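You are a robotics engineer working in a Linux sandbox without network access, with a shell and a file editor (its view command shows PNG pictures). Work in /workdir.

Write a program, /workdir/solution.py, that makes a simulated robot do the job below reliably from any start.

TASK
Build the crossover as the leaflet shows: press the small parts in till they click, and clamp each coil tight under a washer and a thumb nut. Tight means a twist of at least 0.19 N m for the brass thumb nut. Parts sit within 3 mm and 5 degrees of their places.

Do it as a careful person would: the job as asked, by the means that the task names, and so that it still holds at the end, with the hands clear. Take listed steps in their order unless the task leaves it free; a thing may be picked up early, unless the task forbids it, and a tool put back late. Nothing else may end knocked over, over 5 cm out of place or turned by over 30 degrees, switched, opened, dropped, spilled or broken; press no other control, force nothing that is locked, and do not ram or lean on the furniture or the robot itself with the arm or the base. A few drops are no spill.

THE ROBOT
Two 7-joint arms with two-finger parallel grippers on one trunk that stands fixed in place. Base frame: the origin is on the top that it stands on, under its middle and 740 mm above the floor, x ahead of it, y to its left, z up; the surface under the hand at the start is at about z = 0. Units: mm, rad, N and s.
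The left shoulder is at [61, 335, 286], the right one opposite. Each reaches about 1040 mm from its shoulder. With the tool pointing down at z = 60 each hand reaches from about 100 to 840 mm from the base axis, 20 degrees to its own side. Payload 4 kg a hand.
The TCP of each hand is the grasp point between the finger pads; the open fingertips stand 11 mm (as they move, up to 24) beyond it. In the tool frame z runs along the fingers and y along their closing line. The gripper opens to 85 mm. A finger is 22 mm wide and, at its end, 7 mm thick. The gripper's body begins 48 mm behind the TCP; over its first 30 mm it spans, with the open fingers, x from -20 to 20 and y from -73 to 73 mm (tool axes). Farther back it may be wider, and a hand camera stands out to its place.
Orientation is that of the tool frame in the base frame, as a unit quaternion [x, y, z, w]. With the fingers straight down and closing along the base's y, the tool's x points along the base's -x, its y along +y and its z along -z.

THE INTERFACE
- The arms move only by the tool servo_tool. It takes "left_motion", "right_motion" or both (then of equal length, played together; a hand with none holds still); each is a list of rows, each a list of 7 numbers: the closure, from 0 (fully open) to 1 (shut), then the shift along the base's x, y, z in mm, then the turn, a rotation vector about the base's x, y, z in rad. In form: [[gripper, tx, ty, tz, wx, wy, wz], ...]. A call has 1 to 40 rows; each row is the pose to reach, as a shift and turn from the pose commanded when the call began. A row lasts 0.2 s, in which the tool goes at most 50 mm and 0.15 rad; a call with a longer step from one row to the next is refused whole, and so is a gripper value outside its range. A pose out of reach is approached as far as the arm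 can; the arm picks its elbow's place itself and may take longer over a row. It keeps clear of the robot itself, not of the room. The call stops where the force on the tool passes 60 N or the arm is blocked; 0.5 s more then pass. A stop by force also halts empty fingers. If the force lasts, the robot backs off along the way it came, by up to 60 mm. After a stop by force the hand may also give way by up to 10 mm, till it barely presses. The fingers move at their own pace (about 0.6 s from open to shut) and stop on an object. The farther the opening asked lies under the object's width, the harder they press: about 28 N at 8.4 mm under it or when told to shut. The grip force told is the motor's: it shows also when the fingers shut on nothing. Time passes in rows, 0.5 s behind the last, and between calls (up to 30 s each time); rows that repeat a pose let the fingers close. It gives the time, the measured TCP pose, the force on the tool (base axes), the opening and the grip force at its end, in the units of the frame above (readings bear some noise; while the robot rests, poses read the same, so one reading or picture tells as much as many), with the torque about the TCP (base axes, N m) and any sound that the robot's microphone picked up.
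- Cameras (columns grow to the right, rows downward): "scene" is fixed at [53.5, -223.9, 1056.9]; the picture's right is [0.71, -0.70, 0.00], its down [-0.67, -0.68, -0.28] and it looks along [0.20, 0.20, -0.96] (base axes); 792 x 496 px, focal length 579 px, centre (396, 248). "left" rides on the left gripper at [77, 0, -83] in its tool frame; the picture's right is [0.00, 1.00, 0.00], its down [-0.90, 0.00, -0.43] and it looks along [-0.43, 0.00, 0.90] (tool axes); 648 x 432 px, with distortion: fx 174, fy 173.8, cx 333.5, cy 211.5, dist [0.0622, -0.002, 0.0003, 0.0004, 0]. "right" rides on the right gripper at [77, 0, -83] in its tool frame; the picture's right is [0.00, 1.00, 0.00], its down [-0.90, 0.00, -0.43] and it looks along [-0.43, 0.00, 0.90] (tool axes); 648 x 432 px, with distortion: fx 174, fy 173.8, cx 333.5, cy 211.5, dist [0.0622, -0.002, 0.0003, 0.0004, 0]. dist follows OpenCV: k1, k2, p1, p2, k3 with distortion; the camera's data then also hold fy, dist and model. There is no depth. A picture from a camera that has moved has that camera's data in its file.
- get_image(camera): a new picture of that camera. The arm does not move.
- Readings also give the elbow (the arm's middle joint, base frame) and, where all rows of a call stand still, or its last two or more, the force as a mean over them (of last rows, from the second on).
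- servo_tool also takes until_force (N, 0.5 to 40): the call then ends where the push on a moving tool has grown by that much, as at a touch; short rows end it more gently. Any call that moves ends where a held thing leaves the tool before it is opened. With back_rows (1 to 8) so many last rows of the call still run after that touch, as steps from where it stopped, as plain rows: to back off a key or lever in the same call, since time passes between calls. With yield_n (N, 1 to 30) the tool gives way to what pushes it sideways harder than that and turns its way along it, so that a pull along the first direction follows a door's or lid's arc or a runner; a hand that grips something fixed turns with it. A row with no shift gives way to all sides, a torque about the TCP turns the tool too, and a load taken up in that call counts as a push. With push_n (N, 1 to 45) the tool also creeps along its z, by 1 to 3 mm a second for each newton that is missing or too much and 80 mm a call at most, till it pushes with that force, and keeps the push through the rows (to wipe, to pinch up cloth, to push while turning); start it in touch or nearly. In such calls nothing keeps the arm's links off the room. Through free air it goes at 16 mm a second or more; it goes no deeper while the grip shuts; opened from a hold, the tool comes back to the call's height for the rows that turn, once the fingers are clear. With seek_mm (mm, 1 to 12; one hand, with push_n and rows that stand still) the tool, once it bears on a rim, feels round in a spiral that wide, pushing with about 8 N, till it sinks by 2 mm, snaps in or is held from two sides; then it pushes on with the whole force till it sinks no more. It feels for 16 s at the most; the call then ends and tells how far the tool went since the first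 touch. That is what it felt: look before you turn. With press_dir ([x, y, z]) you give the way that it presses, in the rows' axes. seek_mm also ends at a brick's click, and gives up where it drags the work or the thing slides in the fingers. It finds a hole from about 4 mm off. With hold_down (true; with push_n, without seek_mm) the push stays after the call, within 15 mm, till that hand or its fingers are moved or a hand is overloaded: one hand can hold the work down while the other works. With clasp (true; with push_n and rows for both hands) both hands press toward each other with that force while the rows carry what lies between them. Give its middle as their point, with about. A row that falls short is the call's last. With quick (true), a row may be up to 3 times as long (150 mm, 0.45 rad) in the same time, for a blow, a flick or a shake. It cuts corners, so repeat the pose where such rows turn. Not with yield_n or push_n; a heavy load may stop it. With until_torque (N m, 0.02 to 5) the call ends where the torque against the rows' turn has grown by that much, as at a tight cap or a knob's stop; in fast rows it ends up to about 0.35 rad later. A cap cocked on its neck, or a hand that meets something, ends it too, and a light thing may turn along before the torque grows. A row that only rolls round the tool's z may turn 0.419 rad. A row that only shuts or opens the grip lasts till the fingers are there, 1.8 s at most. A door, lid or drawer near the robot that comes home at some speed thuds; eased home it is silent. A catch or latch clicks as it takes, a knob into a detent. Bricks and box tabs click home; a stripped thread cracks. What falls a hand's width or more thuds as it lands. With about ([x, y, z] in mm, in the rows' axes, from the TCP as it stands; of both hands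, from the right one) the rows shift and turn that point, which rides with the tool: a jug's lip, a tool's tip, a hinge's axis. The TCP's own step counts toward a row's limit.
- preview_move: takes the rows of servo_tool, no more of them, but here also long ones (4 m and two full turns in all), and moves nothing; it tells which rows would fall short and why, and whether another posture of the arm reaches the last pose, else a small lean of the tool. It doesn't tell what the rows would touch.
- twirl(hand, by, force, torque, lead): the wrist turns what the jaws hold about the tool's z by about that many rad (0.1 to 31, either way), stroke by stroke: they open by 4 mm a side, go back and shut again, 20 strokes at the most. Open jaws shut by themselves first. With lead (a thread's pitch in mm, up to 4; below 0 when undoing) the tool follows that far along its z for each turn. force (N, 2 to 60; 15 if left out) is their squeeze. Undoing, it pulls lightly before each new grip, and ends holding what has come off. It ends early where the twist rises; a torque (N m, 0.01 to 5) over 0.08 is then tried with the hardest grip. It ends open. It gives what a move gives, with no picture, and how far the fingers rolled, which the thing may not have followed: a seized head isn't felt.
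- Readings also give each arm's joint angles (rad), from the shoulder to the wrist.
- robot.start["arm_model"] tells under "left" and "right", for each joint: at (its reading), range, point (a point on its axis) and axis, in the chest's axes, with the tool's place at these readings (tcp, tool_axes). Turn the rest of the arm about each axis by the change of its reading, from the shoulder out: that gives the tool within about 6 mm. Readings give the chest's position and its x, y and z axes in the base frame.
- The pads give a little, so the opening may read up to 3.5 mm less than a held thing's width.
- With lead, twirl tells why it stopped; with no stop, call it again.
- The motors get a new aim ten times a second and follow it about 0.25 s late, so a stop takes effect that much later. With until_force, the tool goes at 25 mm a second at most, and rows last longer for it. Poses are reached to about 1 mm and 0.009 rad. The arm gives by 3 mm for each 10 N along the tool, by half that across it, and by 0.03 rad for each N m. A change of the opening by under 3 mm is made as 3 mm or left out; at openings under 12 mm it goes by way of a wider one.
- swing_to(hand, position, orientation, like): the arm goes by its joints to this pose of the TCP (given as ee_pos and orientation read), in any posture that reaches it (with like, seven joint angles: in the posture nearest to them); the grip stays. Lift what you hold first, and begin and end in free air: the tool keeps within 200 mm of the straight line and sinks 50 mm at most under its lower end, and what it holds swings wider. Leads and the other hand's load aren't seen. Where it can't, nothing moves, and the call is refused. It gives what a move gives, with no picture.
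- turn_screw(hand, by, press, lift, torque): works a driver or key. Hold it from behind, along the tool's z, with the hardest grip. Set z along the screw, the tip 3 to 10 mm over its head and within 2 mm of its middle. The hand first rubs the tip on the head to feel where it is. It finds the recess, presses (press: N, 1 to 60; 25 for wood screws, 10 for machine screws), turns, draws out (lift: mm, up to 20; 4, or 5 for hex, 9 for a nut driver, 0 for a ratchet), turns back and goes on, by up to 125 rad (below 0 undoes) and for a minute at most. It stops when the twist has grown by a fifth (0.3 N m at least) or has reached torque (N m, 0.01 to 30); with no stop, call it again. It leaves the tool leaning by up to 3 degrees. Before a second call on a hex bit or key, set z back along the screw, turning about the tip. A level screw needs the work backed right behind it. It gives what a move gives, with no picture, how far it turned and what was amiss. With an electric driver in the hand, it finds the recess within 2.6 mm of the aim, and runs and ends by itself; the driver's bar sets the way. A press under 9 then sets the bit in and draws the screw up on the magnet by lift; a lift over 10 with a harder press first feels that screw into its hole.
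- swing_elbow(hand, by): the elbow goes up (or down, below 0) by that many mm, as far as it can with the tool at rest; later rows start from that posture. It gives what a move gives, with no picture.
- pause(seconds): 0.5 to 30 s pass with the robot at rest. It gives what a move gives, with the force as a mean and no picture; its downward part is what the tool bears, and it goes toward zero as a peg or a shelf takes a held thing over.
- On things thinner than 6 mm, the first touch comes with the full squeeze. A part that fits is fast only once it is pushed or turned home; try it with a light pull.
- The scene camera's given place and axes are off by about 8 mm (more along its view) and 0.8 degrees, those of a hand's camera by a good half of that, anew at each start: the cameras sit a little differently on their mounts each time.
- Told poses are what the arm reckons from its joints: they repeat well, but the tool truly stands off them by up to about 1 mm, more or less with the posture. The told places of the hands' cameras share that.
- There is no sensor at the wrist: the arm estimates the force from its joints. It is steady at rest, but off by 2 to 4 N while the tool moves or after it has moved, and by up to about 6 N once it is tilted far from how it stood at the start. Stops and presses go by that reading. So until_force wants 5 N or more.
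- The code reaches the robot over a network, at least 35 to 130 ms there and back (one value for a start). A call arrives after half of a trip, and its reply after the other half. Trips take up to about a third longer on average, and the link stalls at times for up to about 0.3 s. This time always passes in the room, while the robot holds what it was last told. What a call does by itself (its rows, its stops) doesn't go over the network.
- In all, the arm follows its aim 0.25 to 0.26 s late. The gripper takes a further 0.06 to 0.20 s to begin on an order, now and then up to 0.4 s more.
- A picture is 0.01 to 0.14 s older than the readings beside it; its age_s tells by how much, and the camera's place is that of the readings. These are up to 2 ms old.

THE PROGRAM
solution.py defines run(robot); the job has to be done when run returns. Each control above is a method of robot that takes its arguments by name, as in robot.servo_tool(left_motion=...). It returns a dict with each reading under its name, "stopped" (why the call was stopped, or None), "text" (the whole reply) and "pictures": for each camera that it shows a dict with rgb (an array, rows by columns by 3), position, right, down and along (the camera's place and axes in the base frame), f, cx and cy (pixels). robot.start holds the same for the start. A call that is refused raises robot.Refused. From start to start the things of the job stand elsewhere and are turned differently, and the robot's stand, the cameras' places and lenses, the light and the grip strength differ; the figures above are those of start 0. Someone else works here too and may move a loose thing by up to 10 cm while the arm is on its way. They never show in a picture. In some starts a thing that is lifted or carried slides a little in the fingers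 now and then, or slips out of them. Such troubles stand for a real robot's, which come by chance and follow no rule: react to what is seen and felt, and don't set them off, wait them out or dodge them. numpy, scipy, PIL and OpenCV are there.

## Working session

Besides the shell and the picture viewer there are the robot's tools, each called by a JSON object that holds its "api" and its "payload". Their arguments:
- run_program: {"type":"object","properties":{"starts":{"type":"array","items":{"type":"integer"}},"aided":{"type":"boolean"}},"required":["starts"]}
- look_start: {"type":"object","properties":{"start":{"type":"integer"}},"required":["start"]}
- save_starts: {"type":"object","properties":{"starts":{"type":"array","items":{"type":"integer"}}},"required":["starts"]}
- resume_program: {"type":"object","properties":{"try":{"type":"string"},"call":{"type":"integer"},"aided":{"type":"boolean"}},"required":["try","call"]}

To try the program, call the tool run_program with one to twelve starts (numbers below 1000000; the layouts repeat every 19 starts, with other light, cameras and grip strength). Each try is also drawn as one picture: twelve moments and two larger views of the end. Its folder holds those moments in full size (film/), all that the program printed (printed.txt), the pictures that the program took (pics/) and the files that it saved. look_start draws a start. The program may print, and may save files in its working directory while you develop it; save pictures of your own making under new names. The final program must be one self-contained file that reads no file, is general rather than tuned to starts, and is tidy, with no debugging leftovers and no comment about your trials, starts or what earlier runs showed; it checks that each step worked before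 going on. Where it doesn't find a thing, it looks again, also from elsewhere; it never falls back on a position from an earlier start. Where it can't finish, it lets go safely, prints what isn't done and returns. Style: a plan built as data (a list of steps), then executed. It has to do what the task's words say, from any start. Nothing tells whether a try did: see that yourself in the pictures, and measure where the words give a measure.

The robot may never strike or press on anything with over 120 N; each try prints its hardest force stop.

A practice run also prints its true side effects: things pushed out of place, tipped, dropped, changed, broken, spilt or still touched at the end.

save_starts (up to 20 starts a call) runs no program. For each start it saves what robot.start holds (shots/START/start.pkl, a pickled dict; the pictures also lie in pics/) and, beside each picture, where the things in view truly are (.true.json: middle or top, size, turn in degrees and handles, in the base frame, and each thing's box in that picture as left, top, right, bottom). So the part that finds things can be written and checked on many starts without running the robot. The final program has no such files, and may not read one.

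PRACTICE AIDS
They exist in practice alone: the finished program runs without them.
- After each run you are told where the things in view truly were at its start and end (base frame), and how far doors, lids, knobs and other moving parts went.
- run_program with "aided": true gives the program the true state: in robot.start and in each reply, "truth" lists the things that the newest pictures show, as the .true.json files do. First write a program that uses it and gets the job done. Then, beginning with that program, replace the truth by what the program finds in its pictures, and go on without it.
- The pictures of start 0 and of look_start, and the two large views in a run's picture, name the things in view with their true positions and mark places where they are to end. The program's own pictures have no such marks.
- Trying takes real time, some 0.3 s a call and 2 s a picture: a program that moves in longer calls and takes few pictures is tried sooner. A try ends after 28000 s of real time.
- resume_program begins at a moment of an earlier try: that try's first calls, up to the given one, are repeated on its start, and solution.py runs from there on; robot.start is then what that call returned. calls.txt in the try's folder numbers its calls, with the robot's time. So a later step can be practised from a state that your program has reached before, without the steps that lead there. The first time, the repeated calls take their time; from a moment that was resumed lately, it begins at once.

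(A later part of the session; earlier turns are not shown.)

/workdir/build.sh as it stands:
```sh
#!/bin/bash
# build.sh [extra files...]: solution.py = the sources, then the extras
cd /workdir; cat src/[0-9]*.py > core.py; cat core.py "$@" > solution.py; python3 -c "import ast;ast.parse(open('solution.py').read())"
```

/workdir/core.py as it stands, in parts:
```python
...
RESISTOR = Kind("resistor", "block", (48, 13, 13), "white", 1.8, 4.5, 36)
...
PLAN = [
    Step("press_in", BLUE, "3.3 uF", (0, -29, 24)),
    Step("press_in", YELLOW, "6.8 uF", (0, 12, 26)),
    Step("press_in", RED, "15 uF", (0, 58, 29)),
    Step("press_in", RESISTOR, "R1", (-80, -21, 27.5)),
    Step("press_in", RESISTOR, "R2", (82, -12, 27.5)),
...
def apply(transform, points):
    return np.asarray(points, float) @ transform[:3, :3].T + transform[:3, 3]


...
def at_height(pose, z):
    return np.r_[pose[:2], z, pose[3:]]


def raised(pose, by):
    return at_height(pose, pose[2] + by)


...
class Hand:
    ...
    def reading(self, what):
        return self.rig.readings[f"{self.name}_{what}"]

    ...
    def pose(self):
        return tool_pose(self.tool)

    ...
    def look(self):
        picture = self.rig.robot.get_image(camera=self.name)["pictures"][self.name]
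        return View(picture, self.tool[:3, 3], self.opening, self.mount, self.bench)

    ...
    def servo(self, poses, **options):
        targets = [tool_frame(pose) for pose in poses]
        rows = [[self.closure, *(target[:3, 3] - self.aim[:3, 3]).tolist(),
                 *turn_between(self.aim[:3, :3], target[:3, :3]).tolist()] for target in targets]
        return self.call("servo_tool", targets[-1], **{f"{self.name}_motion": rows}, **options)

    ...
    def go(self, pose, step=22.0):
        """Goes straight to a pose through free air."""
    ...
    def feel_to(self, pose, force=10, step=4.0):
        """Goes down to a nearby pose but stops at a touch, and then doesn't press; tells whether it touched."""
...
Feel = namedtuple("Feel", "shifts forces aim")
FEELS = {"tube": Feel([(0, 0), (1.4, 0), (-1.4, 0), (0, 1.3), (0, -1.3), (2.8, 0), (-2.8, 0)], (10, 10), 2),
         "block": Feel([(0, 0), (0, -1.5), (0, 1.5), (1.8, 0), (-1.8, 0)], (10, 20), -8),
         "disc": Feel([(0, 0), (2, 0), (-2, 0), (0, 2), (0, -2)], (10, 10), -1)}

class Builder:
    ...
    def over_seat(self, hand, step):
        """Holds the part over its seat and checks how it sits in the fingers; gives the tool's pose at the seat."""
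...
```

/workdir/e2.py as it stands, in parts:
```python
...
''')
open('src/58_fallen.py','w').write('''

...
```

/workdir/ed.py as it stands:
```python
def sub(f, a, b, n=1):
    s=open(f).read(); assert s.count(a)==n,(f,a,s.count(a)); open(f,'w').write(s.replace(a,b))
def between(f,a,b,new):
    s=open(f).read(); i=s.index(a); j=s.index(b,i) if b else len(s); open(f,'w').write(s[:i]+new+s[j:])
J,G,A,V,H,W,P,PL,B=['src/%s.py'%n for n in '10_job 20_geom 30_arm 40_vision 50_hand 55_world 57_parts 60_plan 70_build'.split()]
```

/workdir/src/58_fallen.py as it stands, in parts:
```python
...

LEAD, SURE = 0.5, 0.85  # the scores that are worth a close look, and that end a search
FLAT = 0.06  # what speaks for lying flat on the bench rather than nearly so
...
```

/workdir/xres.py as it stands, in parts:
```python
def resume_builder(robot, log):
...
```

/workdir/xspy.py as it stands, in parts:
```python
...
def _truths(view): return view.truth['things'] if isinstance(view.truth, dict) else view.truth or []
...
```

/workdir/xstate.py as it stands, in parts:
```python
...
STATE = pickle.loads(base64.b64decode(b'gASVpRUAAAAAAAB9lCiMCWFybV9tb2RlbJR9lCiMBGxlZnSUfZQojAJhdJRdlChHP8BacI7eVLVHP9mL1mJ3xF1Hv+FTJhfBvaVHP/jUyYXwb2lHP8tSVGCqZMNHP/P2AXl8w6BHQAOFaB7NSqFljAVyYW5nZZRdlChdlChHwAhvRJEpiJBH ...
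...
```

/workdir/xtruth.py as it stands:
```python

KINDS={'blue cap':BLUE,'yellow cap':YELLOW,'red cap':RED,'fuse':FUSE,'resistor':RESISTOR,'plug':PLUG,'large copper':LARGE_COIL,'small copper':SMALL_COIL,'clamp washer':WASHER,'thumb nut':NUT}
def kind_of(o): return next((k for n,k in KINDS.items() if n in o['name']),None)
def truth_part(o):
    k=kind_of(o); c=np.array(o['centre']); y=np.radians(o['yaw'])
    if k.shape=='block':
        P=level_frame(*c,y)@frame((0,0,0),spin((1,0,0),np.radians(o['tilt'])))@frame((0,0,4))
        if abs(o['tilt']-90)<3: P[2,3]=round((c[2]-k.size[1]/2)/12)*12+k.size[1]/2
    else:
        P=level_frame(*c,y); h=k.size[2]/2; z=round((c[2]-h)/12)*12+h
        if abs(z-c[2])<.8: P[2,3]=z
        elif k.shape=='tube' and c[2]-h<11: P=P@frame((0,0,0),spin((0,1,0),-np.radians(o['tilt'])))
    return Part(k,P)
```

```bash
cd /workdir && cut -c1-250 runs/035_start84/printed.txt | grep -v "^right\|^left\|^chest"
```

```text
hover off [-0.134, 0.361, 11.862, -0.001, -0.001, 0.001] {'centre': [327.0, -60.0, 36.0], 'yaw': 89.0, 'tilt': 0} exp [326.2 -62.   34.2]
[{'name': 'crossover board', 'centre': [340.0, 20.0, 27.0], 'size': [250.0, 170.0, 53.0], 'yaw': -90.0, 'tilt': 0, 'foot_top_z': [0.0, 53.0]}] board [339.41  19.46  -1.12] -90.75015429703588
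  push 0 [-0.434, 0.261, 7.462, 0.0, -0.004, 0.0] [0.9, 1.7, -0.3] [-0.12, 0.05, 0.11] False
  push 0 [0.566, 0.261, 7.662, -0.003, 0.009, 0.001] [-0.2, 0.5, 4.4] [0.01, -0.15, 0.31] False
  push 0 [0.666, 0.161, 7.162, 0.007, 0.001, 0.0] [1.0, 1.0, 1.7] [-0.1, 0.02, 0.22] False
  push 0 [0.566, -0.039, 6.962, 0.006, 0.005, -0.002] [0.7, 0.7, 0.9] [-0.1, 0.04, 0.25] False
  push 0 [0.666, -0.039, 7.662, 0.002, -0.001, -0.001] [1.6, 0.2, 2.3] [-0.07, 0.01, 0.28] False
after off [0.666, -0.039, 7.662, 0.002, -0.001, -0.001] {'centre': [328.0, -61.0, 32.0], 'yaw': 89.0, 'tilt': 0} exp [327.  -62.4  30. ]
  push 0.02 [0.766, -0.139, 7.162, 0.015, 0.001, -0.001] [-0.3, 0.7, 0.7] [-0.01, -0.14, 0.13] False
  push 0.02 [0.566, -0.239, 6.762, 0.015, 0.005, -0.001] [0.6, 0.5, 0.9] [-0.02, -0.17, 0.12] False
  push 0.02 [0.466, -0.839, 6.462, 0.016, 0.007, 0.001] [0.5, 1.1, 1.8] [-0.07, -0.12, -0.01] False
  push 0.02 [0.666, -0.639, 6.562, 0.023, -0.004, 0.005] [0.8, 1.2, -0.3] [-0.03, -0.13, -0.04] False
  push 0.02 [0.666, -0.539, 6.462, 0.024, 0.001, 0.002] [1.1, 1.3, 1.9] [-0.03, -0.06, -0.04] False
after off [0.666, -0.539, 6.462, 0.024, 0.001, 0.002] {'centre': [328.0, -60.0, 31.0], 'yaw': 90.0, 'tilt': 0} exp [327.  -62.5  28.8]
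  push -0.02 [0.166, -0.139, 7.362, -0.013, 0.011, 0.005] [1.5, 2.2, 0.5] [-0.11, 0.38, 0.1] False
  push -0.02 [0.566, -0.339, 7.062, -0.01, 0.007, -0.0] [0.6, 1.0, 3.3] [-0.21, -0.38, 0.3] False
  push -0.02 [0.766, -0.139, 7.062, -0.026, 0.003, 0.003] [3.0, 0.7, 1.0] [-0.06, -0.28, 0.21] False
  push -0.02 [0.766, -0.239, 6.962, -0.019, -0.004, 0.0] [0.4, -0.1, 4.1] [-0.03, -0.14, 0.47] False
  push -0.02 [0.666, -0.139, 6.862, -0.017, 0.001, -0.002] [0.8, 1.5, 4.9] [-0.24, -0.14, 0.32] False
after off [0.666, -0.139, 6.862, -0.017, 0.001, -0.002] {'centre': [328.0, -61.0, 32.0], 'yaw': 89.0, 'tilt': 2} exp [327.  -62.8  29.2]
up off [0.366, 0.061, 11.262, 0.004, -0.01, -0.001] {'centre': [327.0, -60.0, 36.0], 'yaw': 90.0, 'tilt': 1} exp [326.5 -62.3  33.5]
seek rce: [0.5, 2.3, 0.9]
the right tool went since the first touch: [-2.3, -2.2, -7.4]
stopped in row 2 (right hand): it sank and bears again, or is held from two sides; the commanded pose is now the measured one
after seek off [-1.734, -2.339, -1.738, 0.01, 0.116, 0.008] {'centre': [327.0, -62.0, 25.0], 'yaw': 90.0, 'tilt': 8} exp [326.2 -64.5  22.6]
seek [-1.3, 0.6, -0.6]
the right tool went since the first touch: [0.7, -0.8, -10.5]
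stopped in row 2 (right hand): it sank and bears again, or is held from two sides; the commanded pose is now the measured one
after seek off [0.366, -1.539, -0.838, 0.007, 0.02, 0.013] {'centre': [328.0, -62.0, 25.0], 'yaw': 90.0, 'tilt': 2} exp [327.  -63.6  21.9]
up off [-0.334, -0.539, 11.462, -0.0, 0.005, -0.002] {'centre': [326.0, -61.0, 37.0], 'yaw': 90.0, 'tilt': 1} exp [326.1 -62.9  33.9]
real 108 s; sim 554.5
```

```bash
cd /workdir && grep -n "seek_mm" *.py src_bak*/* | grep -v "^solution\|^core\|^sol_034\|^xlog" | cut -c1-220; grep -l "seek_mm" runs/*/calls.txt | head -20; grep -n "seek_mm" runs/035_start84/trace.txt | cut -c1-400
```

```text
xexp2.py:28:        r = hand.servo([tool_pose(hand.aim)] * 2, push_n=20, seek_mm=3, press_dir=[0, 0, -1]); hand.aim = hand.tool
src_bak1/70_build.py:225:        hand.servo([tool_pose(hand.aim)] * 2, push_n=9, seek_mm=4, press_dir=[0, 0, -1])
39:272 539.5 [16.2] r run (2, array([1., 0., 0., 0., 0., 0., 0.])) {'push_n': 20, 'seek_mm': 3} -> [308.1  -64.5   35.6   -0.     0.77   0.01] j7 -0.2 w 48.1 F [0.5, 2.3, 0.9] Tz 0.09 stopped in row 2 (right hand): it sank and bears again, or is held from two sides; the commanded pose is now the measured one  {'the right tool went since the first touch': [-2.3, -2.2, -7.4], 'stopped in row 2 (righ
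46:280 550.9 [10.0] r run (2, array([1., 0., 0., 0., 0., 0., 0.])) {'push_n': 20, 'seek_mm': 3} -> [310.2  -63.7   36.5   -0.01   0.67   0.01] j7 -0.1 w 48.1 F [-1.3, 0.6, -0.6] Tz 0.12 stopped in row 2 (right hand): it sank and bears again, or is held from two sides; the commanded pose is now the measured one  {'the right tool went since the first touch': [0.7, -0.8, -10.5], 'stopped in row 2 (ri
```

```bash
cd /workdir && sed -n 212,245p src_bak1/70_build.py; grep -c "seek_mm" runs/*/trace.txt | grep -v ":0" | head -20; grep -h "seek_mm" runs/0[0-2]*/trace.txt | cut -c1-330 | head -20; grep "seek_mm" runs/035_start84/trace.txt | cut -c300-900
```

```text
    def lower(self, hand, goal, within, forces=(10, 10)):
        """Lowers the part with a light touch till it is within a height of its seat."""
        for force in forces:
            hand.feel_to(raised(goal, -1), force, step=2.5)
            if hand.pose[2] < goal[2] + within:
                return True
        return False

    def feel_in(self, hand, goal, within):
        """Lowers the part onto its stud or into its holes, feeling round for them if it bears on a rim."""
        if self.lower(hand, goal, within):
            return
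        hand.servo([tool_pose(hand.aim)] * 2, push_n=9, seek_mm=4, press_dir=[0, 0, -1])
        hand.aim = hand.tool
        if not self.lower(hand, np.r_[hand.pose[:2], goal[2:]], within):
            raise Trouble(f"the {hand.part.kind.name} doesn't find its way in")

    def press_home(self, hand, goal):
        """Lets go of the part and presses on its top with the shut fingertips till it clicks; else takes it back."""
        grip, width, top = hand.pose, hand.opening, apply(tool_frame(goal) @ hand.held, UP * hand.part.kind.size[2] / 2)
        part = self.let_go(hand)
        if self.rig.heard("snap", "click"):
            return
        part.doubted = True
        pose = np.r_[top + UP * fingertip(0), grip[3], 0, 0]
        hand.rise(part.kind.size[2] + 14)
        hand.aim_opening(0)
        hand.go(raised(pose, 24))
        hand.go(raised(pose, 11))
        for force in (24, 36):
            hand.feel_to(raised(pose, -0.5 * force - 2), force, step=1.5)
            if self.rig.heard("snap", "click"):
                return
runs/020_start1/trace.txt:1
runs/021_start1/trace.txt:1
runs/024_start19/trace.txt:3
runs/024_start21/trace.txt:14
runs/024_start24/trace.txt:2
runs/024_start26/trace.txt:1
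runs/024_start28/trace.txt:4
runs/024_start29/trace.txt:2
runs/024_start30/trace.txt:1
runs/026_start35/trace.txt:9
runs/035_start84/trace.txt:2
181 363.1 r feel_in<plug_in<try_step<do (2, array([1., 0., 0., 0., 0., 0., 0.])) {'push_n': 9, 'seek_mm': 4} -> [391.   101.    55.2    3.12   0.65   0.02] w 48.0 F [3.9, -0.3, 3.0] Tz -0.01 stopped in row 2 (right hand): it sank and bears again, or is held from two sides; the commanded pose is now the measured one  {'the right 
181 368.2 r feel_in<plug_in<try_step<do (2, array([1., 0., 0., 0., 0., 0., 0.])) {'push_n': 9, 'seek_mm': 4} -> [383.4  100.    43.7    3.12   0.53  -0.  ] w 48.0 F [1.3, 1.5, 7.3] Tz -0.22   {'the right tool went since the first touch': [-0.8, 0.0, -2.5]}
361 775.2 [39.6] r feel_in<plug_in<try_step<do (2, array([1., 0., 0., 0., 0., 0., 0.])) {'push_n': 9, 'seek_mm': 4} -> [308.1  102.    48.3   -0.02   0.66  -0.02] j7 0.7 w 27.2 F [2.6, -9.2, 8.8] Tz -0.04   {'the right tool went since the first touch': [-2.2, -0.4, -2.2]}
394 857.3 [34.7] r feel_in<plug_in<try_step<do (2, array([1., 0., 0., 0., 0., 0., 0.])) {'push_n': 9, 'seek_mm': 4} -> [302.2  101.8   44.9   -0.02   0.86  -0.03] j7 0.5 w 27.2 F [1.8, -7.9, 7.2] Tz 0.07   {'the right tool went since the first touch': [-5.8, -0.6, -2.5]}
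432 937.8 [19.6] r feel_in<plug_in<try_step<do (2, array([1., 0., 0., 0., 0., 0., 0.])) {'push_n': 9, 'seek_mm': 4} -> [315.4  101.    40.8   -0.03   0.8   -0.02] j7 0.6 w 26.8 F [1.0, 0.1, 3.2] Tz 0.02 stopped in row 2 (right hand): it sank and bears again, or is held from two sides; the commanded pose is now the measured one  
165 347.1 [34.3] r feel_in<plug_in<try_step<do (2, array([1., 0., 0., 0., 0., 0., 0.])) {'push_n': 9, 'seek_mm': 4} -> [351.6  199.6   41.    -0.02   0.67   0.  ] j7 1.0 w 48.0 F [6.8, 1.1, 6.3] Tz 0.88   {'the right tool went since the first touch': [-0.7, -0.7, -3.7]}
278 601.1 [33.4] l feel_in<plug_in<try_step<do (2, array([1., 0., 0., 0., 0., 0., 0.])) {'push_n': 9, 'seek_mm': 4} -> [343.3  200.8   47.1   -3.14   0.66   0.01] j7 -0.1 w 26.7 F [-5.8, 1.7, 5.5] Tz 0.09   {'the left tool went since the first touch': [0.4, 0.4, -2.2]}
325 718.7 [37.4] l feel_in<plug_in<try_step<do (2, array([1., 0., 0., 0., 0., 0., 0.])) {'push_n': 9, 'seek_mm': 4} -> [344.7  121.1   48.1   -3.13   0.81   0.  ] j7 -0.3 w 26.7 F [-1.1, 2.3, 1.6] Tz 0.01 stopped in row 2 (left hand): it sank and bears again, or is held from two sides; the commanded pose is now the measured one 
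512 1252.8 [66.5] r feel_in<screw_on<try_step<do (2, array([1., 0., 0., 0., 0., 0., 0.])) {'push_n': 9, 'seek_mm': 4} -> [424.4  198.9   85.2   -1.97  -0.     0.01] j7 0.2 w 25.5 F [1.0, -1.0, 9.0] Tz -0.07   {'the right tool went since the first touch': [-4.9, -2.8, 0.0]}
545 1327.5 [69.1] l feel_in<screw_on<try_step<do (2, array([1., 0., 0., 0., 0., 0., 0.])) {'push_n': 9, 'seek_mm': 4} -> [426.8  204.1   86.     3.12   0.01   0.  ] j7 -0.3 w 24.9 F [-5.2, -4.2, 9.8] Tz 0.05   {'the left tool went since the first touch': [-2.2, 3.1, 0.3]}
574 1383.0 [76.9] l feel_in<screw_on<try_step<do (2, array([1., 0., 0., 0., 0., 0., 0.])) {'push_n': 9, 'seek_mm': 4} -> [423.2  203.    85.5    2.72  -0.     0.  ] j7 0.1 w 24.9 F [-3.8, 0.0, 6.2] Tz -0.14   {'the left tool went since the first touch': [-4.7, 2.7, 0.2]}
669 1676.3 [79.8] l feel_in<screw_on<try_step<do (2, array([1., 0., 0., 0., 0., 0., 0.])) {'push_n': 9, 'seek_mm': 4} -> [425.4  202.3   86.4    3.13   0.01  -0.01] j7 -0.3 w 24.9 F [-2.0, 2.7, 5.9] Tz -0.13   {'the left tool went since the first touch': [-3.9, 1.2, 0.5]}
758 1953.4 [65.7] l feel_in<screw_on<try_step<do (2, array([1., 0., 0., 0., 0., 0., 0.])) {'push_n': 9, 'seek_mm': 4} -> [425.5  201.2   86.5    3.09   0.01   0.  ] j7 -0.3 w 24.9 F [-2.7, 2.8, 5.4] Tz 0.01   {'the left tool went since the first touch': [-5.1, 1.9, 0.3]}
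848 2236.0 [59.6] l feel_in<screw_on<try_step<do (2, array([1., 0., 0., 0., 0., 0., 0.])) {'push_n': 9, 'seek_mm': 4} -> [429.7  197.9   86.8    3.11  -0.01  -0.01] j7 -0.3 w 24.9 F [-0.1, 0.8, 7.8] Tz -0.09   {'the left tool went since the first touch': [-0.4, -1.8, 0.8]}
938 2513.9 [52.5] l feel_in<screw_on<try_step<do (2, array([1., 0., 0., 0., 0., 0., 0.])) {'push_n': 9, 'seek_mm': 4} -> [432.3  208.    87.8    3.13   0.09   0.01] j7 -0.3 w 24.9 F [-3.1, 1.5, 5.8] Tz -0.15   {'the left tool went since the first touch': [-0.5, 8.3, 1.6]}
1028 2797.4 [50.8] l feel_in<screw_on<try_step<do (2, array([1., 0., 0., 0., 0., 0., 0.])) {'push_n': 9, 'seek_mm': 4} -> [424.4  200.    86.6    3.11  -0.     0.  ] j7 -0.3 w 24.9 F [-2.9, 0.5, 5.3] Tz -0.15   {'the left tool went since the first touch': [-5.0, 1.6, -0.2]}
1118 3078.6 [51.7] l feel_in<screw_on<try_step<do (2, array([1., 0., 0., 0., 0., 0., 0.])) {'push_n': 9, 'seek_mm': 4} -> [431.5  208.    87.9   -3.13   0.1    0.01] j7 -0.3 w 24.9 F [-6.4, 1.6, 8.5] Tz -0.17   {'the left tool went since the first touch': [0.8, 8.1, 1.7]}
1210 3356.4 [54.4] l feel_in<screw_on<try_step<do (2, array([1., 0., 0., 0., 0., 0., 0.])) {'push_n': 9, 'seek_mm': 4} -> [437.5  201.    86.6    3.12   0.08   0.  ] j7 -0.3 w 24.9 F [-1.7, 0.7, 6.0] Tz -0.13   {'the left tool went since the first touch': [5.6, 0.9, -0.1]}
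1301 3631.2 [64.2] l feel_in<screw_on<try_step<do (2, array([1., 0., 0., 0., 0., 0., 0.])) {'push_n': 9, 'seek_mm': 4} -> [427.7  209.3   88.8    3.12   0.11   0.  ] j7 -0.3 w 24.9 F [-7.7, 0.5, 6.9] Tz -0.26   {'the left tool went since the first touch': [-3.6, 8.7, 3.2]}
150 293.8 [35.4] l feel_in<plug_in<try_step<do (2, array([1., 0., 0., 0., 0., 0., 0.])) {'push_n': 9, 'seek_mm': 4} -> [387.3  101.6   40.8   -3.1    0.68   0.02] j7 -0.3 w 48.3 F [-11.1, -2.4, 9.6] Tz -0.88   {'the left tool went since the first touch': [2.1, 1.4, -3.0]}
red one  {'the right tool went since the first touch': [-2.3, -2.2, -7.4], 'stopped in row 2 (right hand)': 'it sank and bears again, or is held from two sides; the commanded pose is now the measured one'}
sured one  {'the right tool went since the first touch': [0.7, -0.8, -10.5], 'stopped in row 2 (right hand)': 'it sank and bears again, or is held from two sides; the commanded pose is now the measured one'}
```

```bash
cd /workdir && cat > xexp2.py <<'EOF'

def _run(robot):
    b = resume_builder(robot, STATE)
    hand = next(h for h in b.rig.hands if h.part); step = PLAN[STATE['step']]
    seat = b.over_seat(hand, step)
    def tell(tag):
        v = hand.look(); ts = _truths(v)
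        o = min([o for o in ts if kind_of(o) == RESISTOR], key=lambda o: np.linalg.norm(o['centre'] - hand.pose[:3]))
        print(tag, {k: o[k] for k in o if k in ('centre', 'yaw', 'tilt')}, 'exp', apply(hand.tool @ hand.held, (0, 0, -4)).round(1), [(o['centre'], o['yaw']) for o in ts if 'board' in o['name']][:1])
    def up():
        hand.go(at_height(hand.pose, hand.pose[2] + 3), 3); hand.go(at_height(hand.pose, seat[2] + 11), 3)
    def off(): return (hand.pose - seat)[:3].round(1).tolist()
    for dx, dy in ((0, 0), (1, -1.7), (0, -1.5), (1.8, 0), (1, -0.5), (2, -2.5), (1, -3), (-0.5, -2.5), (2.5, -1.5)):
        goal = seat + (dx, dy, 0, 0, 0, 0); out = []
        for r, w, depth in ((0, 0, 0), (0.8, 0.0, 4), (1.3, 0.015, 4)):
            hand.go(raised(goal, 11)); b.rig.clicked = False
            hand.feel_to(raised(goal, -8), 10, step=2.5); h0 = off()
            if r == 0:
                g = np.r_[hand.pose[:2], goal[2:]]; hand.feel_to(raised(g, -3), 20, step=2.5)
            else:
                g = at_height(goal, hand.pose[2] - depth)
                a = np.arange(16) * np.pi / 4
                rep = hand.servo([g] + [g + (r * np.cos(t), r * np.sin(t), 0, w * np.sin(t / 2 * 3), 0, 0) for t in a] + [g])
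            out.append((h0[2], off(), np.round(hand.reading('contact_force')).tolist(), 'S' * b.rig.clicked))
            up()
        print((dx, dy), *out, sep='  ')
        tell('   ')
EOF
./build.sh xtruth.py xlog.py xspy.py xres.py xstate.py xexp2.py
```

```text
(no output)
```

{"api": "resume_program", "payload": {"try": "034_start84", "call": 229, "aided": true}}

```text
start 84: the program ran to its end; ended at 708 s after 170 calls; force stops 0; side effects: xo board is still touched; xo resistor2 is still touched; picture: runs/036_start84/film.png
truly, at the start (base frame, mm): large copper coil middle [94.0, 65.0, 13.0], turned -164.0 degrees; nylon clamp washer middle [223.0, 174.0, 4.0], turned -174.0 degrees; small copper coil middle [249.0, 340.0, 10.0], turned -86.0 degrees; nylon clamp washer middle [195.0, 39.0, 4.0], turned 41.0 degrees; brass thumb nut middle [319.0, 405.0, 8.0], turned 159.0 degrees; brass thumb nut middle [166.0, 196.0, 8.0], turned -149.0 degrees; red capacitor middle [408.0, -388.0, 13.0], turned -2.0 degrees; yellow capacitor middle [209.0, -354.0, 10.0], turned 88.0 degrees; blue capacitor middle [496.0, -309.0, 8.0], turned -114.0 degrees; cartridge fuse middle [233.0, 17.0, 6.0], turned 51.0 degrees; ceramic resistor middle [179.0, -148.0, 7.0], turned -99.0 degrees; ceramic resistor middle [477.0, -169.0, 7.0], turned 149.0 degrees; terminal plug middle [117.0, -4.0, 8.0], turned -143.0 degrees; terminal plug middle [255.0, -363.0, 8.0], turned -105.0 degrees; leaflet middle [568.0, 95.0, 133.0], turned -99.0 degrees; crossover board middle [340.0, 20.0, 27.0], turned -90.0 degrees
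truly, at the end (base frame, mm): large copper coil middle [94.0, 65.0, 13.0], turned -164.0 degrees; nylon clamp washer middle [223.0, 174.0, 4.0], turned -174.0 degrees; small copper coil middle [249.0, 340.0, 10.0], turned -86.0 degrees; nylon clamp washer middle [195.0, 39.0, 4.0], turned 41.0 degrees; brass thumb nut middle [319.0, 405.0, 8.0], turned 159.0 degrees; brass thumb nut middle [166.0, 196.0, 8.0], turned -149.0 degrees; red capacitor middle [399.0, 20.0, 35.0], turned 90.0 degrees; yellow capacitor middle [353.0, 21.0, 33.0], turned 91.0 degrees; blue capacitor middle [312.0, 21.0, 30.0], turned 90.0 degrees; cartridge fuse middle [233.0, 17.0, 6.0], turned 51.0 degrees; ceramic resistor middle [320.0, 100.0, 26.0], turned -90.0 degrees; ceramic resistor middle [329.0, -62.0, 36.0], turned 90.0 degrees; terminal plug middle [117.0, -4.0, 8.0], turned -143.0 degrees; terminal plug middle [255.0, -363.0, 8.0], turned -105.0 degrees; crossover board middle [341.0, 21.0, 33.0], turned -90.0 degrees; leaflet middle [568.0, 95.0, 133.0], turned -99.0 degrees
(0, 0)  (7.4, [0.1, 0.2, 7.3], [-0.0, 2.0, -1.0], '')  (7.6, [0.7, -0.7, 6.6], [2.0, 1.0, 7.0], '')  (7.5, [-0.0, 0.7, 7.5], [-2.0, 2.0, 8.0], '')
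    {'centre': [326.0, -60.0, 34.0], 'yaw': 90.0, 'tilt': 0} exp [325.6 -62.   32.3] [([340.0, 20.0, 27.0], -90.0)]
(1, -1.7)  (4.8, [0.9, -1.4, 0.4], [-1.0, 3.0, -2.0], 'S')  (8.4, [0.6, -2.2, 8.0], [-3.0, -2.0, 9.0], '')  (8.4, [1.1, -1.2, 5.0], [-0.0, 3.0, -5.0], '')
    {'centre': [329.0, -62.0, 35.0], 'yaw': 90.0, 'tilt': 1} exp [328.4 -63.8  33. ] [([341.0, 20.0, 32.0], -90.0)]
(0, -1.5)  (11.1, [-0.0, -2.0, 8.2], [-1.0, 2.0, -0.0], '')  (8.4, [0.2, -1.5, 8.0], [-2.0, -0.0, 8.0], '')  (7.8, [0.9, -1.2, 3.4], [2.0, 3.0, -3.0], '')
    {'centre': [328.0, -62.0, 34.0], 'yaw': 89.0, 'tilt': 1} exp [327.3 -63.8  32.2] [([340.0, 21.0, 32.0], -90.0)]
(1.8, 0)  (9.8, [1.4, -0.6, 2.0], [-4.0, -1.0, -2.0], '')  (7.2, [2.2, -0.0, 6.5], [-6.0, 0.0, 10.0], '')  (7.0, [2.0, -0.4, 5.6], [-1.0, -0.0, 6.0], '')
    {'centre': [329.0, -61.0, 34.0], 'yaw': 90.0, 'tilt': 2} exp [328.  -62.8  32.6] [([340.0, 21.0, 27.0], -90.0)]
(1, -0.5)  (6.2, [0.9, -0.9, 0.7], [2.0, 1.0, -6.0], 'S')  (0.8, [1.2, -0.8, 0.5], [-0.0, -2.0, 5.0], '')  (5.9, [0.8, -1.2, 5.1], [-1.0, -2.0, 6.0], '')
    {'centre': [328.0, -61.0, 36.0], 'yaw': 90.0, 'tilt': 0} exp [327.4 -63.   33.7] [([341.0, 21.0, 34.0], -90.0)]
(2, -2.5)  (8.7, [1.0, -4.0, 7.6], [-3.0, 2.0, -1.0], '')  (7.9, [1.4, -2.8, 7.7], [-5.0, -2.0, 7.0], '')  (8.5, [2.1, -1.9, 7.7], [-2.0, 1.0, 6.0], '')
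    {'centre': [329.0, -62.0, 36.0], 'yaw': 90.0, 'tilt': 1} exp [327.9 -64.5  33.7] [([340.0, 20.0, 33.0], -90.0)]
(1, -3)  (8.0, [1.1, -4.2, 7.5], [0.0, 1.0, -0.0], '')  (8.2, [1.2, -3.3, 7.6], [0.0, -0.0, 6.0], '')  (7.8, [1.0, -2.5, 7.4], [-2.0, 3.0, 8.0], '')
    {'centre': [328.0, -63.0, 35.0], 'yaw': 90.0, 'tilt': 0} exp [327.2 -65.3  32.9] [([340.0, 19.0, 33.0], -90.0)]
(-0.5, -2.5)  (8.4, [-0.3, -2.8, 8.0], [-0.0, 1.0, -0.0], '')  (8.3, [-0.3, -2.5, 8.0], [-0.0, 1.0, 9.0], '')  (8.1, [-0.7, -1.9, 7.6], [1.0, 3.0, 9.0], '')
    {'centre': [326.0, -63.0, 34.0], 'yaw': 90.0, 'tilt': 0} exp [325.2 -64.6  32.2] [([339.0, 20.0, 32.0], -91.0)]
(2.5, -1.5)  (7.8, [1.6, -1.8, 7.4], [-1.0, 1.0, -0.0], '')  (8.3, [2.4, -1.5, 7.8], [-4.0, -2.0, 8.0], '')  (8.6, [2.4, -1.2, 7.8], [-2.0, 2.0, 5.0], '')
    {'centre': [329.0, -62.0, 36.0], 'yaw': 90.0, 'tilt': 2} exp [328.6 -63.7  33.5] [([341.0, 21.0, 33.0], -90.0)]
real 307 s; sim 707.5
```

```bash
cd /workdir && cut -c1-250 runs/036_start84/printed.txt
```

```text
(0, 0)  (7.4, [0.1, 0.2, 7.3], [-0.0, 2.0, -1.0], '')  (7.6, [0.7, -0.7, 6.6], [2.0, 1.0, 7.0], '')  (7.5, [-0.0, 0.7, 7.5], [-2.0, 2.0, 8.0], '')
    {'centre': [326.0, -60.0, 34.0], 'yaw': 90.0, 'tilt': 0} exp [325.6 -62.   32.3] [([340.0, 20.0, 27.0], -90.0)]
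(1, -1.7)  (4.8, [0.9, -1.4, 0.4], [-1.0, 3.0, -2.0], 'S')  (8.4, [0.6, -2.2, 8.0], [-3.0, -2.0, 9.0], '')  (8.4, [1.1, -1.2, 5.0], [-0.0, 3.0, -5.0], '')
    {'centre': [329.0, -62.0, 35.0], 'yaw': 90.0, 'tilt': 1} exp [328.4 -63.8  33. ] [([341.0, 20.0, 32.0], -90.0)]
(0, -1.5)  (11.1, [-0.0, -2.0, 8.2], [-1.0, 2.0, -0.0], '')  (8.4, [0.2, -1.5, 8.0], [-2.0, -0.0, 8.0], '')  (7.8, [0.9, -1.2, 3.4], [2.0, 3.0, -3.0], '')
    {'centre': [328.0, -62.0, 34.0], 'yaw': 89.0, 'tilt': 1} exp [327.3 -63.8  32.2] [([340.0, 21.0, 32.0], -90.0)]
(1.8, 0)  (9.8, [1.4, -0.6, 2.0], [-4.0, -1.0, -2.0], '')  (7.2, [2.2, -0.0, 6.5], [-6.0, 0.0, 10.0], '')  (7.0, [2.0, -0.4, 5.6], [-1.0, -0.0, 6.0], '')
    {'centre': [329.0, -61.0, 34.0], 'yaw': 90.0, 'tilt': 2} exp [328.  -62.8  32.6] [([340.0, 21.0, 27.0], -90.0)]
(1, -0.5)  (6.2, [0.9, -0.9, 0.7], [2.0, 1.0, -6.0], 'S')  (0.8, [1.2, -0.8, 0.5], [-0.0, -2.0, 5.0], '')  (5.9, [0.8, -1.2, 5.1], [-1.0, -2.0, 6.0], '')
    {'centre': [328.0, -61.0, 36.0], 'yaw': 90.0, 'tilt': 0} exp [327.4 -63.   33.7] [([341.0, 21.0, 34.0], -90.0)]
(2, -2.5)  (8.7, [1.0, -4.0, 7.6], [-3.0, 2.0, -1.0], '')  (7.9, [1.4, -2.8, 7.7], [-5.0, -2.0, 7.0], '')  (8.5, [2.1, -1.9, 7.7], [-2.0, 1.0, 6.0], '')
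    {'centre': [329.0, -62.0, 36.0], 'yaw': 90.0, 'tilt': 1} exp [327.9 -64.5  33.7] [([340.0, 20.0, 33.0], -90.0)]
(1, -3)  (8.0, [1.1, -4.2, 7.5], [0.0, 1.0, -0.0], '')  (8.2, [1.2, -3.3, 7.6], [0.0, -0.0, 6.0], '')  (7.8, [1.0, -2.5, 7.4], [-2.0, 3.0, 8.0], '')
    {'centre': [328.0, -63.0, 35.0], 'yaw': 90.0, 'tilt': 0} exp [327.2 -65.3  32.9] [([340.0, 19.0, 33.0], -90.0)]
(-0.5, -2.5)  (8.4, [-0.3, -2.8, 8.0], [-0.0, 1.0, -0.0], '')  (8.3, [-0.3, -2.5, 8.0], [-0.0, 1.0, 9.0], '')  (8.1, [-0.7, -1.9, 7.6], [1.0, 3.0, 9.0], '')
    {'centre': [326.0, -63.0, 34.0], 'yaw': 90.0, 'tilt': 0} exp [325.2 -64.6  32.2] [([339.0, 20.0, 32.0], -91.0)]
(2.5, -1.5)  (7.8, [1.6, -1.8, 7.4], [-1.0, 1.0, -0.0], '')  (8.3, [2.4, -1.5, 7.8], [-4.0, -2.0, 8.0], '')  (8.6, [2.4, -1.2, 7.8], [-2.0, 2.0, 5.0], '')
    {'centre': [329.0, -62.0, 36.0], 'yaw': 90.0, 'tilt': 2} exp [328.6 -63.7  33.5] [([341.0, 21.0, 33.0], -90.0)]
real 307 s; sim 707.5
```

```bash
cd /workdir && python3 - <<'EOF'
from ed import *
sub(B,'''         "block": Feel([(0, 0), (0, -1.5), (0, 1.5), (1.8, 0), (-1.8, 0)], (10, 20), -8),
''','''         "block": Feel([(0, 0), (0, -1.5), (0, 1.5), (1.5, 0), (-1.5, 0), *itertools.product((1.3, -1.3), repeat=2),
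                        (2.8, 0), (-2.8, 0)], (10, 20), -8),
''')
sub('src/58_fallen.py','LEAD, SURE = 0.5, 0.85','LEAD, SURE = 0.5, 0.7')
EOF
grep -h INSPECT runs/03[0-4]*/trace.txt | awk '{print}' | cut -c1-140 | sort -k1,3 | head -120
```

```text
    INSPECT blue capacitor 5 0.94 awk [ 27. -48.  19.] [-0.  0.  1.] true[-0.4 -0.7 -0. ] tilt 44 0s
    INSPECT blue capacitor 5 0.97 awk [67. 19. 26.] [-1. -0.  0.] true[-0.1  0.5 -0. ] tilt 90 0s
    INSPECT blue capacitor 5 1.07 awk [-25. -67.  20.] [0. 0. 1.] true[-0.   0.2 -0. ] tilt 63 1s
    INSPECT blue capacitor 5 1.15  [  -1. -170.    7.] [-0.  0.  1.] true[0.6 0.1 0.1] tilt 45 0s
    INSPECT blue capacitor 5 1.17  [   0. -170.    8.] [-0.  0.  1.] true[-0.3  0.  -0. ] tilt 63 0s
    INSPECT blue capacitor 5 1.17 awk [32. 20. 19.] [-0. -0.  1.] true[-0.  -0.3 -0. ] tilt 53 1s
    INSPECT blue capacitor 5 1.22  [  40. -129.    8.] [-0.  0.  1.] true[ 0.3 -0.3  0. ] tilt 9 0s
    INSPECT blue capacitor 5 1.22 awk [115.  35.  20.] [ 0. -0.  1.] true[-0.1  0.3 -0. ] tilt 9 1s
    INSPECT blue capacitor 5 1.26  [176. 139.   8.] [ 0. -0.  1.] true[0.5 0.3 0.1] tilt 122 1s
    INSPECT blue capacitor 5 1.27  [200. -20.  20.] [-0.  0.  1.] true[ 0.3 -0.7  0. ] tilt 0 0s
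    INSPECT blue capacitor 5 1.32  [ -39. -170.    7.] [-0. -0.  1.] true[-0.3 -0.1 -0. ] tilt 99 0s
    INSPECT blue capacitor 5 1.34  [  -0. -129.    7.] [0. 0. 1.] true[0.5 0.3 0. ] tilt 153 0s
    INSPECT fuse 1 0.00  [-285.  362.    6.] [0. 0. 1.] true[-717.5  631.8  670. ] tilt 76 0s
    INSPECT fuse 1 0.00 awk [  44. -428.   52.] [-1.   0.  -0.2] None 0s
    INSPECT fuse 1 0.00 awk [-268.  357.   47.] [ 0. -0.  1.] true[-728.6  610.9  712.9] tilt 76 0s
    INSPECT fuse 1 0.00 awk [-274.  351.   52.] [-0.8 -0.   0.6] true[-209.4  636.2   26. ] tilt 39 0s
    INSPECT fuse 1 0.00 awk [-277.  350.   42.] [-0.6 -0.   0.8] true[-715.6  615.4  709.6] tilt 76 0s
    INSPECT fuse 1 0.00 awk [-280.  355.   36.] [-0.7 -0.  -0.8] true[-720.1  621.1  700.3] tilt 76 0s
    INSPECT fuse 1 0.00 awk [560. 279.  58.] [ 0.1 -0.   1. ] true[-1101.4   210.7   688.3] tilt 76 0s
    INSPECT fuse 1 0.25 awk [-280.  346.   51.] [-0.4 -0.   0.9] true[-719.3  606.   718.9] tilt 76 0s
    INSPECT fuse 1 0.25 awk [-407.  340.   46.] [ 0.1 -0.   1. ] true[ 66.1 817.5  36. ] tilt 0 0s
    INSPECT fuse 1 0.30 awk [-375.  341.   54.] [-0.1 -0.   1. ] true[ 41.9 438.7  52.7] tilt 27 0s
    INSPECT fuse 1 0.30 awk [563. 301.  55.] [-0.1 -0.   1. ] true[-1117.3   227.    682.9] tilt 76 0s
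    INSPECT fuse 1 0.32 awk [561. 295.  59.] [-0.2 -0.  -1. ] true[-1113.    218.7   686.5] tilt 76 0s
    INSPECT fuse 1 0.34 awk [-319.  346.   48.] [-0.8 -0.   0.5] true[-620.1  711.5  722.5] tilt 76 0s
    INSPECT fuse 1 0.34 awk [565. 296.  52.] [ 0.2 -0.  -1. ] true[-499.1 -280.    -2.5] tilt 27 0s
    INSPECT fuse 1 0.38 awk [-285.  345.   50.] [-0.8 -0.  -0.6] true[-560.6 -159.8  -10.6] tilt 149 0s
    INSPECT fuse 2 0.00  [-233.  271.    6.] [0. 0. 1.] true[ 60.7 276.2   6.3] tilt 27 0s
    INSPECT fuse 2 0.79  [-315. -237.    6.] [0. 0. 1.] true[-0.7  0.5 -0.1] tilt 149 0s
    INSPECT fuse 4 0.00 awk [-207.  175.   57.] [-0.5  0.  -0.9] true[267.7 408.9  78.8] tilt 39 1s
    INSPECT fuse 4 0.00 awk [-334.  365.   28.] [0.2 0.  1. ] None 1s
    INSPECT fuse 4 0.00 awk [580. 304.  15.] [-0.6 -0.  -0.8] true[849.1 563.6 832.5] tilt 76 0s
    INSPECT fuse 4 0.00 awk [584. 313.   8.] [-0.5  0.   0.9] true[857.8 559.9 831.8] tilt 76 0s
    INSPECT fuse 4 0.29 awk [232. 204.  49.] [-0.6  0.   0.8] true[-836.7 -275.5  699.5] tilt 76 1s
    INSPECT fuse 4 0.31 awk [296. 236.  57.] [-0.5 -0.   0.9] true[-533.1 -561.1   -2.4] tilt 149 1s
    INSPECT fuse 4 0.32 awk [197. 213.  47.] [-0.6 -0.   0.8] true[-114.4 -159.8   30.7] tilt 27 1s
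    INSPECT fuse 4 0.36 awk [-255.  218.   51.] [-0.6 -0.   0.8] true[-108.7  262.8   33.5] tilt 27 1s
    INSPECT fuse 4 0.37 awk [201. 231.  57.] [-0.6 -0.   0.8] true[-113.3 -174.5   39.8] tilt 27 1s
    INSPECT fuse 4 0.49  [  33. -445.   19.] [-1. -0.  0.] true[ 27.  137.2 758.8] tilt 76 1s
    INSPECT fuse 5 0.00  [ 462. -128.   18.] [ 0.  0. -1.] true[-601.3  460.4  694.6] tilt 76 1s
    INSPECT fuse 5 0.00 awk [  8. -80.  12.] [-0.  0.  1.] None 1s
    INSPECT fuse 5 0.00 awk [  9. -10.  11.] [0. 0. 1.] true[-429.8 -391.8  705.5] tilt 76 1s
    INSPECT fuse 5 0.00 awk [ -3. -59.  51.] [-0.3  0.   1. ] None 1s
    INSPECT fuse 5 0.00 awk [ -5. -73.  59.] [-0.  0.  1.] true[-271.2 -425.1  768.9] tilt 76 1s
    INSPECT fuse 5 0.00 awk [ -9. -10.  12.] [-0.1 -0.   1. ] None 1s
    INSPECT fuse 5 0.00 awk [ 10. -10.  12.] [-0.  0.  1.] true[-430.8 -390.2  706.4] tilt 76 1s
    INSPECT fuse 5 0.00 awk [ 35. -79.  10.] [-0.  0.  1.] true[364.  170.6 783.2] tilt 76 1s
    INSPECT fuse 5 0.00 awk [ 69. -79.  10.] [-0.  0.  1.] None 1s
    INSPECT fuse 5 0.00 awk [ 72. -81.  12.] [-0. -0.  1.] None 1s
    INSPECT fuse 5 0.00 awk [ 85. -31.  41.] [ 0. -0.  1.] true[-539.9  256.3  726.7] tilt 76 1s
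    INSPECT fuse 5 0.00 awk [-0. 31. 11.] [-0. -0.  1.] None 1s
    INSPECT fuse 5 0.00 awk [-104.  -83.    8.] [-0.1 -0.   1. ] true[138.  221.   16.9] tilt 149 1s
    INSPECT fuse 5 0.00 awk [-11. -10.  10.] [-0.2 -0.  -1. ] true[-443.3 -372.2  703.1] tilt 76 1s
    INSPECT fuse 5 0.00 awk [-118.  -13.   12.] [-0.  0.  1.] true[417.1 118.7  36.6] tilt 0 1s
    INSPECT fuse 5 0.00 awk [-119.  -15.   12.] [0. 0. 1.] None 1s
    INSPECT fuse 5 0.00 awk [-119.  -15.   12.] [0. 0. 1.] true[ 160.6 -125.4   22.7] tilt 27 1s
    INSPECT fuse 5 0.00 awk [-119.  -28.   11.] [-0. -0. -1.] true[-486.4  276.8  700. ] tilt 76 1s
    INSPECT fuse 5 0.00 awk [-12. -19.  18.] [0. 0. 1.] true[-305.7 -462.8  724.8] tilt 76 1s
    INSPECT fuse 5 0.00 awk [-280.  356.   32.] [-0.1 -0.   1. ] None 1s
    INSPECT fuse 5 0.00 awk [-54. -14.  18.] [-0.  0. -1.] true[-343.4 -437.6  722.1] tilt 76 1s
    INSPECT fuse 5 0.00 awk [-55.  -9.  54.] [-0.1 -0.  -1. ] true[  60.3 -339.4   55. ] tilt 149 1s
    INSPECT fuse 5 0.00 awk [-55. -14.  18.] [ 0.  0. -1.] true[-338.7 -438.5  723.7] tilt 76 1s
    INSPECT fuse 5 0.00 awk [-59. -14.  18.] [ 0.  0. -1.] true[-349.6 -438.5  718.3] tilt 76 1s
    INSPECT fuse 5 0.00 awk [-59. -14.  18.] [0. 0. 1.] None 1s
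    INSPECT fuse 5 0.00 awk [-64. -14.  18.] [-0.  0. -1.] true[-349.7 -431.8  721.8] tilt 76 1s
    INSPECT fuse 5 0.00 awk [-71. -11.  51.] [0.1 0.  1. ] true[  48.3 -327.8   52.6] tilt 149 1s
    INSPECT fuse 5 0.00 awk [-73. -20.  18.] [ 0.  0. -1.] true[-354.7 -425.2  718.4] tilt 76 1s
    INSPECT fuse 5 0.00 awk [-98. -42.  56.] [-1.  -0.  -0.1] true[-361.3 -392.7  757. ] tilt 76 1s
    INSPECT fuse 5 0.00 awk [106. -80.  10.] [0. 0. 1.] true[127.8 430.4  19.3] tilt 149 1s
    INSPECT fuse 5 0.00 awk [219. 200.  24.] [-0.4 -0.   0.9] None 1s
    INSPECT fuse 5 0.11 awk [ 54. -38.  31.] [-1. -0.  0.] true[-386.8 -412.2  729.4] tilt 76 1s
    INSPECT fuse 5 0.11 awk [24. 14. 18.] [ 0.  0. -1.] true[451.2 165.2 803. ] tilt 76 1s
    INSPECT fuse 5 0.12 awk [-112.  -27.   18.] [0. 0. 1.] true[-379.5 -392.5  718.3] tilt 76 1s
    INSPECT fuse 5 0.12 awk [-41. -38.  31.] [-1.  0. -0.] true[  91.4 -324.9   34. ] tilt 149 1s
    INSPECT fuse 5 0.15 awk [ 79. -37.  18.] [0. 0. 1.] true[-374.5 -432.5  717.3] tilt 76 1s
    INSPECT fuse 5 0.15 awk [-21.  19.  48.] [-0.7  0.  -0.7] true[  68.7 -383.    49.6] tilt 149 1s
    INSPECT fuse 5 0.15 awk [-52. -13.  31.] [-1.  0. -0.] true[-251.2   -5.6    0.6] tilt 39 1s
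    INSPECT fuse 5 0.16 awk [ 80. -37.  31.] [-1. -0.  0.] true[-374.8 -432.9  730.6] tilt 76 1s
    INSPECT fuse 5 0.16 awk [ 82. -37.  18.] [0. 0. 1.] true[-366.2 -438.9  718.6] tilt 76 1s
    INSPECT fuse 5 0.16 awk [-70. -53.  31.] [-1. -0. -0.] true[-333.6 -398.2  735.4] tilt 76 1s
    INSPECT fuse 5 0.16 awk [23.  5. 18.] [ 0.  0. -1.] true[445.7 157.4 801.2] tilt 76 1s
    INSPECT fuse 5 0.17 awk [-119.  -12.   18.] [0. 0. 1.] true[-174.1 -241.6   -5.9] tilt 149 1s
    INSPECT fuse 5 0.17 awk [-64. -49.  31.] [-1.  0.  0.] true[  80.6 -302.3   32.8] tilt 149 1s
    INSPECT fuse 5 0.17 awk [-76. -52.  31.] [-1. -0.  0.] true[-335.  -396.8  735.5] tilt 76 1s
    INSPECT fuse 5 0.17 awk [22. 24. 18.] [ 0.  0. -1.] true[  66.3 -548.5  761.8] tilt 76 1s
    INSPECT fuse 5 0.18 awk [ 69. -23.  18.] [ 0. -0. -1.] true[-165.5  -22.4   -4.6] tilt 39 1s
    INSPECT fuse 5 0.18 awk [-103.   11.   18.] [ 0.  0. -1.] true[-14.9 174.8  10.2] tilt 27 1s
    INSPECT fuse 5 0.18 awk [-74. -52.  31.] [-1. -0. -0.] true[-337.6 -397.9  734.1] tilt 76 1s
    INSPECT fuse 5 0.19  [ 445. -133.   31.] [-1. -0. -0.] true[-585.   454.3  709.8] tilt 76 1s
    INSPECT fuse 5 0.19 awk [  2. -10.  31.] [-1.  0. -0.] true[-439.3 -383.4  724.2] tilt 76 1s
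    INSPECT fuse 5 0.19 awk [ -1. -16.  31.] [-1.  0.  0.] true[-302.5 -472.   736.8] tilt 76 1s
    INSPECT fuse 5 0.19 awk [ 12. -12.  31.] [-1.  0. -0.] true[ 117.3 -378.3   37.8] tilt 149 1s
    INSPECT fuse 5 0.19 awk [ 7. 27. 31.] [-1. -0. -0.] true[ 92.9 220.4  34. ] tilt 39 1s
    INSPECT fuse 5 0.19 awk [ 90. -30.  18.] [0. 0. 1.] true[-545.6  253.3  700.9] tilt 76 1s
    INSPECT fuse 5 0.19 awk [-118.  -22.   31.] [-1. -0.  0.] true[-387.1 -392.2  731.6] tilt 76 1s
    INSPECT fuse 5 0.19 awk [-26. -19.  18.] [ 0. -0.  1.] true[-226.6  -17.2  -10. ] tilt 39 1s
    INSPECT fuse 5 0.19 awk [-79. -48.  31.] [-1.  0. -0.] true[-250.9   38.7    0.6] tilt 39 1s
    INSPECT fuse 5 0.19 awk [-81. -49.  31.] [-1. -0. -0.] None 1s
    INSPECT fuse 5 0.19 awk [-86. -50.  31.] [-1.  0. -0.] true[-344.3 -393.4  734.1] tilt 76 1s
    INSPECT fuse 5 0.19 awk [87. 17. 18.] [ 0. -0.  1.] None 1s
    INSPECT fuse 5 0.20 awk [ 3. 26. 31.] [-1. -0. -0.] true[-318.7 -510.8  735.6] tilt 76 1s
    INSPECT fuse 5 0.20 awk [-11. -17.  18.] [-0.  0.  1.] true[-305.7 -464.6  724.7] tilt 76 1s
    INSPECT fuse 5 0.21 awk [ 85. -64.  18.] [-0. -0. -1.] None 1s
    INSPECT fuse 5 0.21 awk [-10. -11.  18.] [ 0. -0. -1.] None 1s
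    INSPECT fuse 5 0.21 awk [-11. -17.  18.] [-0.  0.  1.] true[-303.7 -464.   726.3] tilt 76 1s
    INSPECT fuse 5 0.21 awk [-26. -65.  18.] [ 0. -0.  1.] true[-534.1  -98.4  700.4] tilt 76 1s
    INSPECT fuse 5 0.21 awk [-32. -67.  31.] [-1. -0. -0.] true[-202.6   24.5    5.1] tilt 39 1s
    INSPECT fuse 5 0.22  [ 345. -110.   31.] [-1.  0. -0.] true[-396.9  110.3  -14.1] tilt 27 1s
    INSPECT fuse 5 0.22 awk [  4. -11.  18.] [ 0.  0. -1.] true[ 82.  125.4  19.9] tilt 27 1s
    INSPECT fuse 5 0.22 awk [ 7. 32. 18.] [-0.  0. -1.] true[  85.9 -409.9   21.8] tilt 149 1s
    INSPECT fuse 5 0.22 awk [-17. -56.  18.] [0. 0. 1.] true[-543.1 -105.7  699.1] tilt 76 1s
    INSPECT fuse 5 0.22 awk [80.  0. 18.] [ 0. -0. -1.] true[-403.1 -453.8  715. ] tilt 76 1s
    INSPECT fuse 5 0.23 awk [  4. -16.  31.] [-1. -0.  0.] true[-297.6 -473.8  738.7] tilt 76 1s
    INSPECT fuse 5 0.23 awk [ 15. -13.  18.] [-0. -0.  1.] true[-427.1 -391.9  713.7] tilt 76 1s
    INSPECT fuse 5 0.23 awk [ 22. -13.  18.] [ 0. -0.  1.] true[ 32.1 147.7  15.8] tilt 27 1s
    INSPECT fuse 5 0.23 awk [ 4. 27. 21.] [-0.7 -0.  -0.7] true[467.6 145.8 805.5] tilt 76 1s
    INSPECT fuse 5 0.23 awk [-15. -61.  18.] [ 0. -0.  1.] true[-538.1 -110.8  699.4] tilt 76 1s
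    INSPECT fuse 5 0.23 awk [-91. -57.  18.] [ 0. -0. -1.] true[-345.2 -384.8  719.9] tilt 76 1s
    INSPECT fuse 5 0.23 awk [71. -0. 18.] [-0.  0. -1.] true[  42.7 -142.9   16.1] tilt 27 1s
    INSPECT fuse 5 0.24 awk [ 7. -9. 18.] [-0. -0.  1.] None 1s
```

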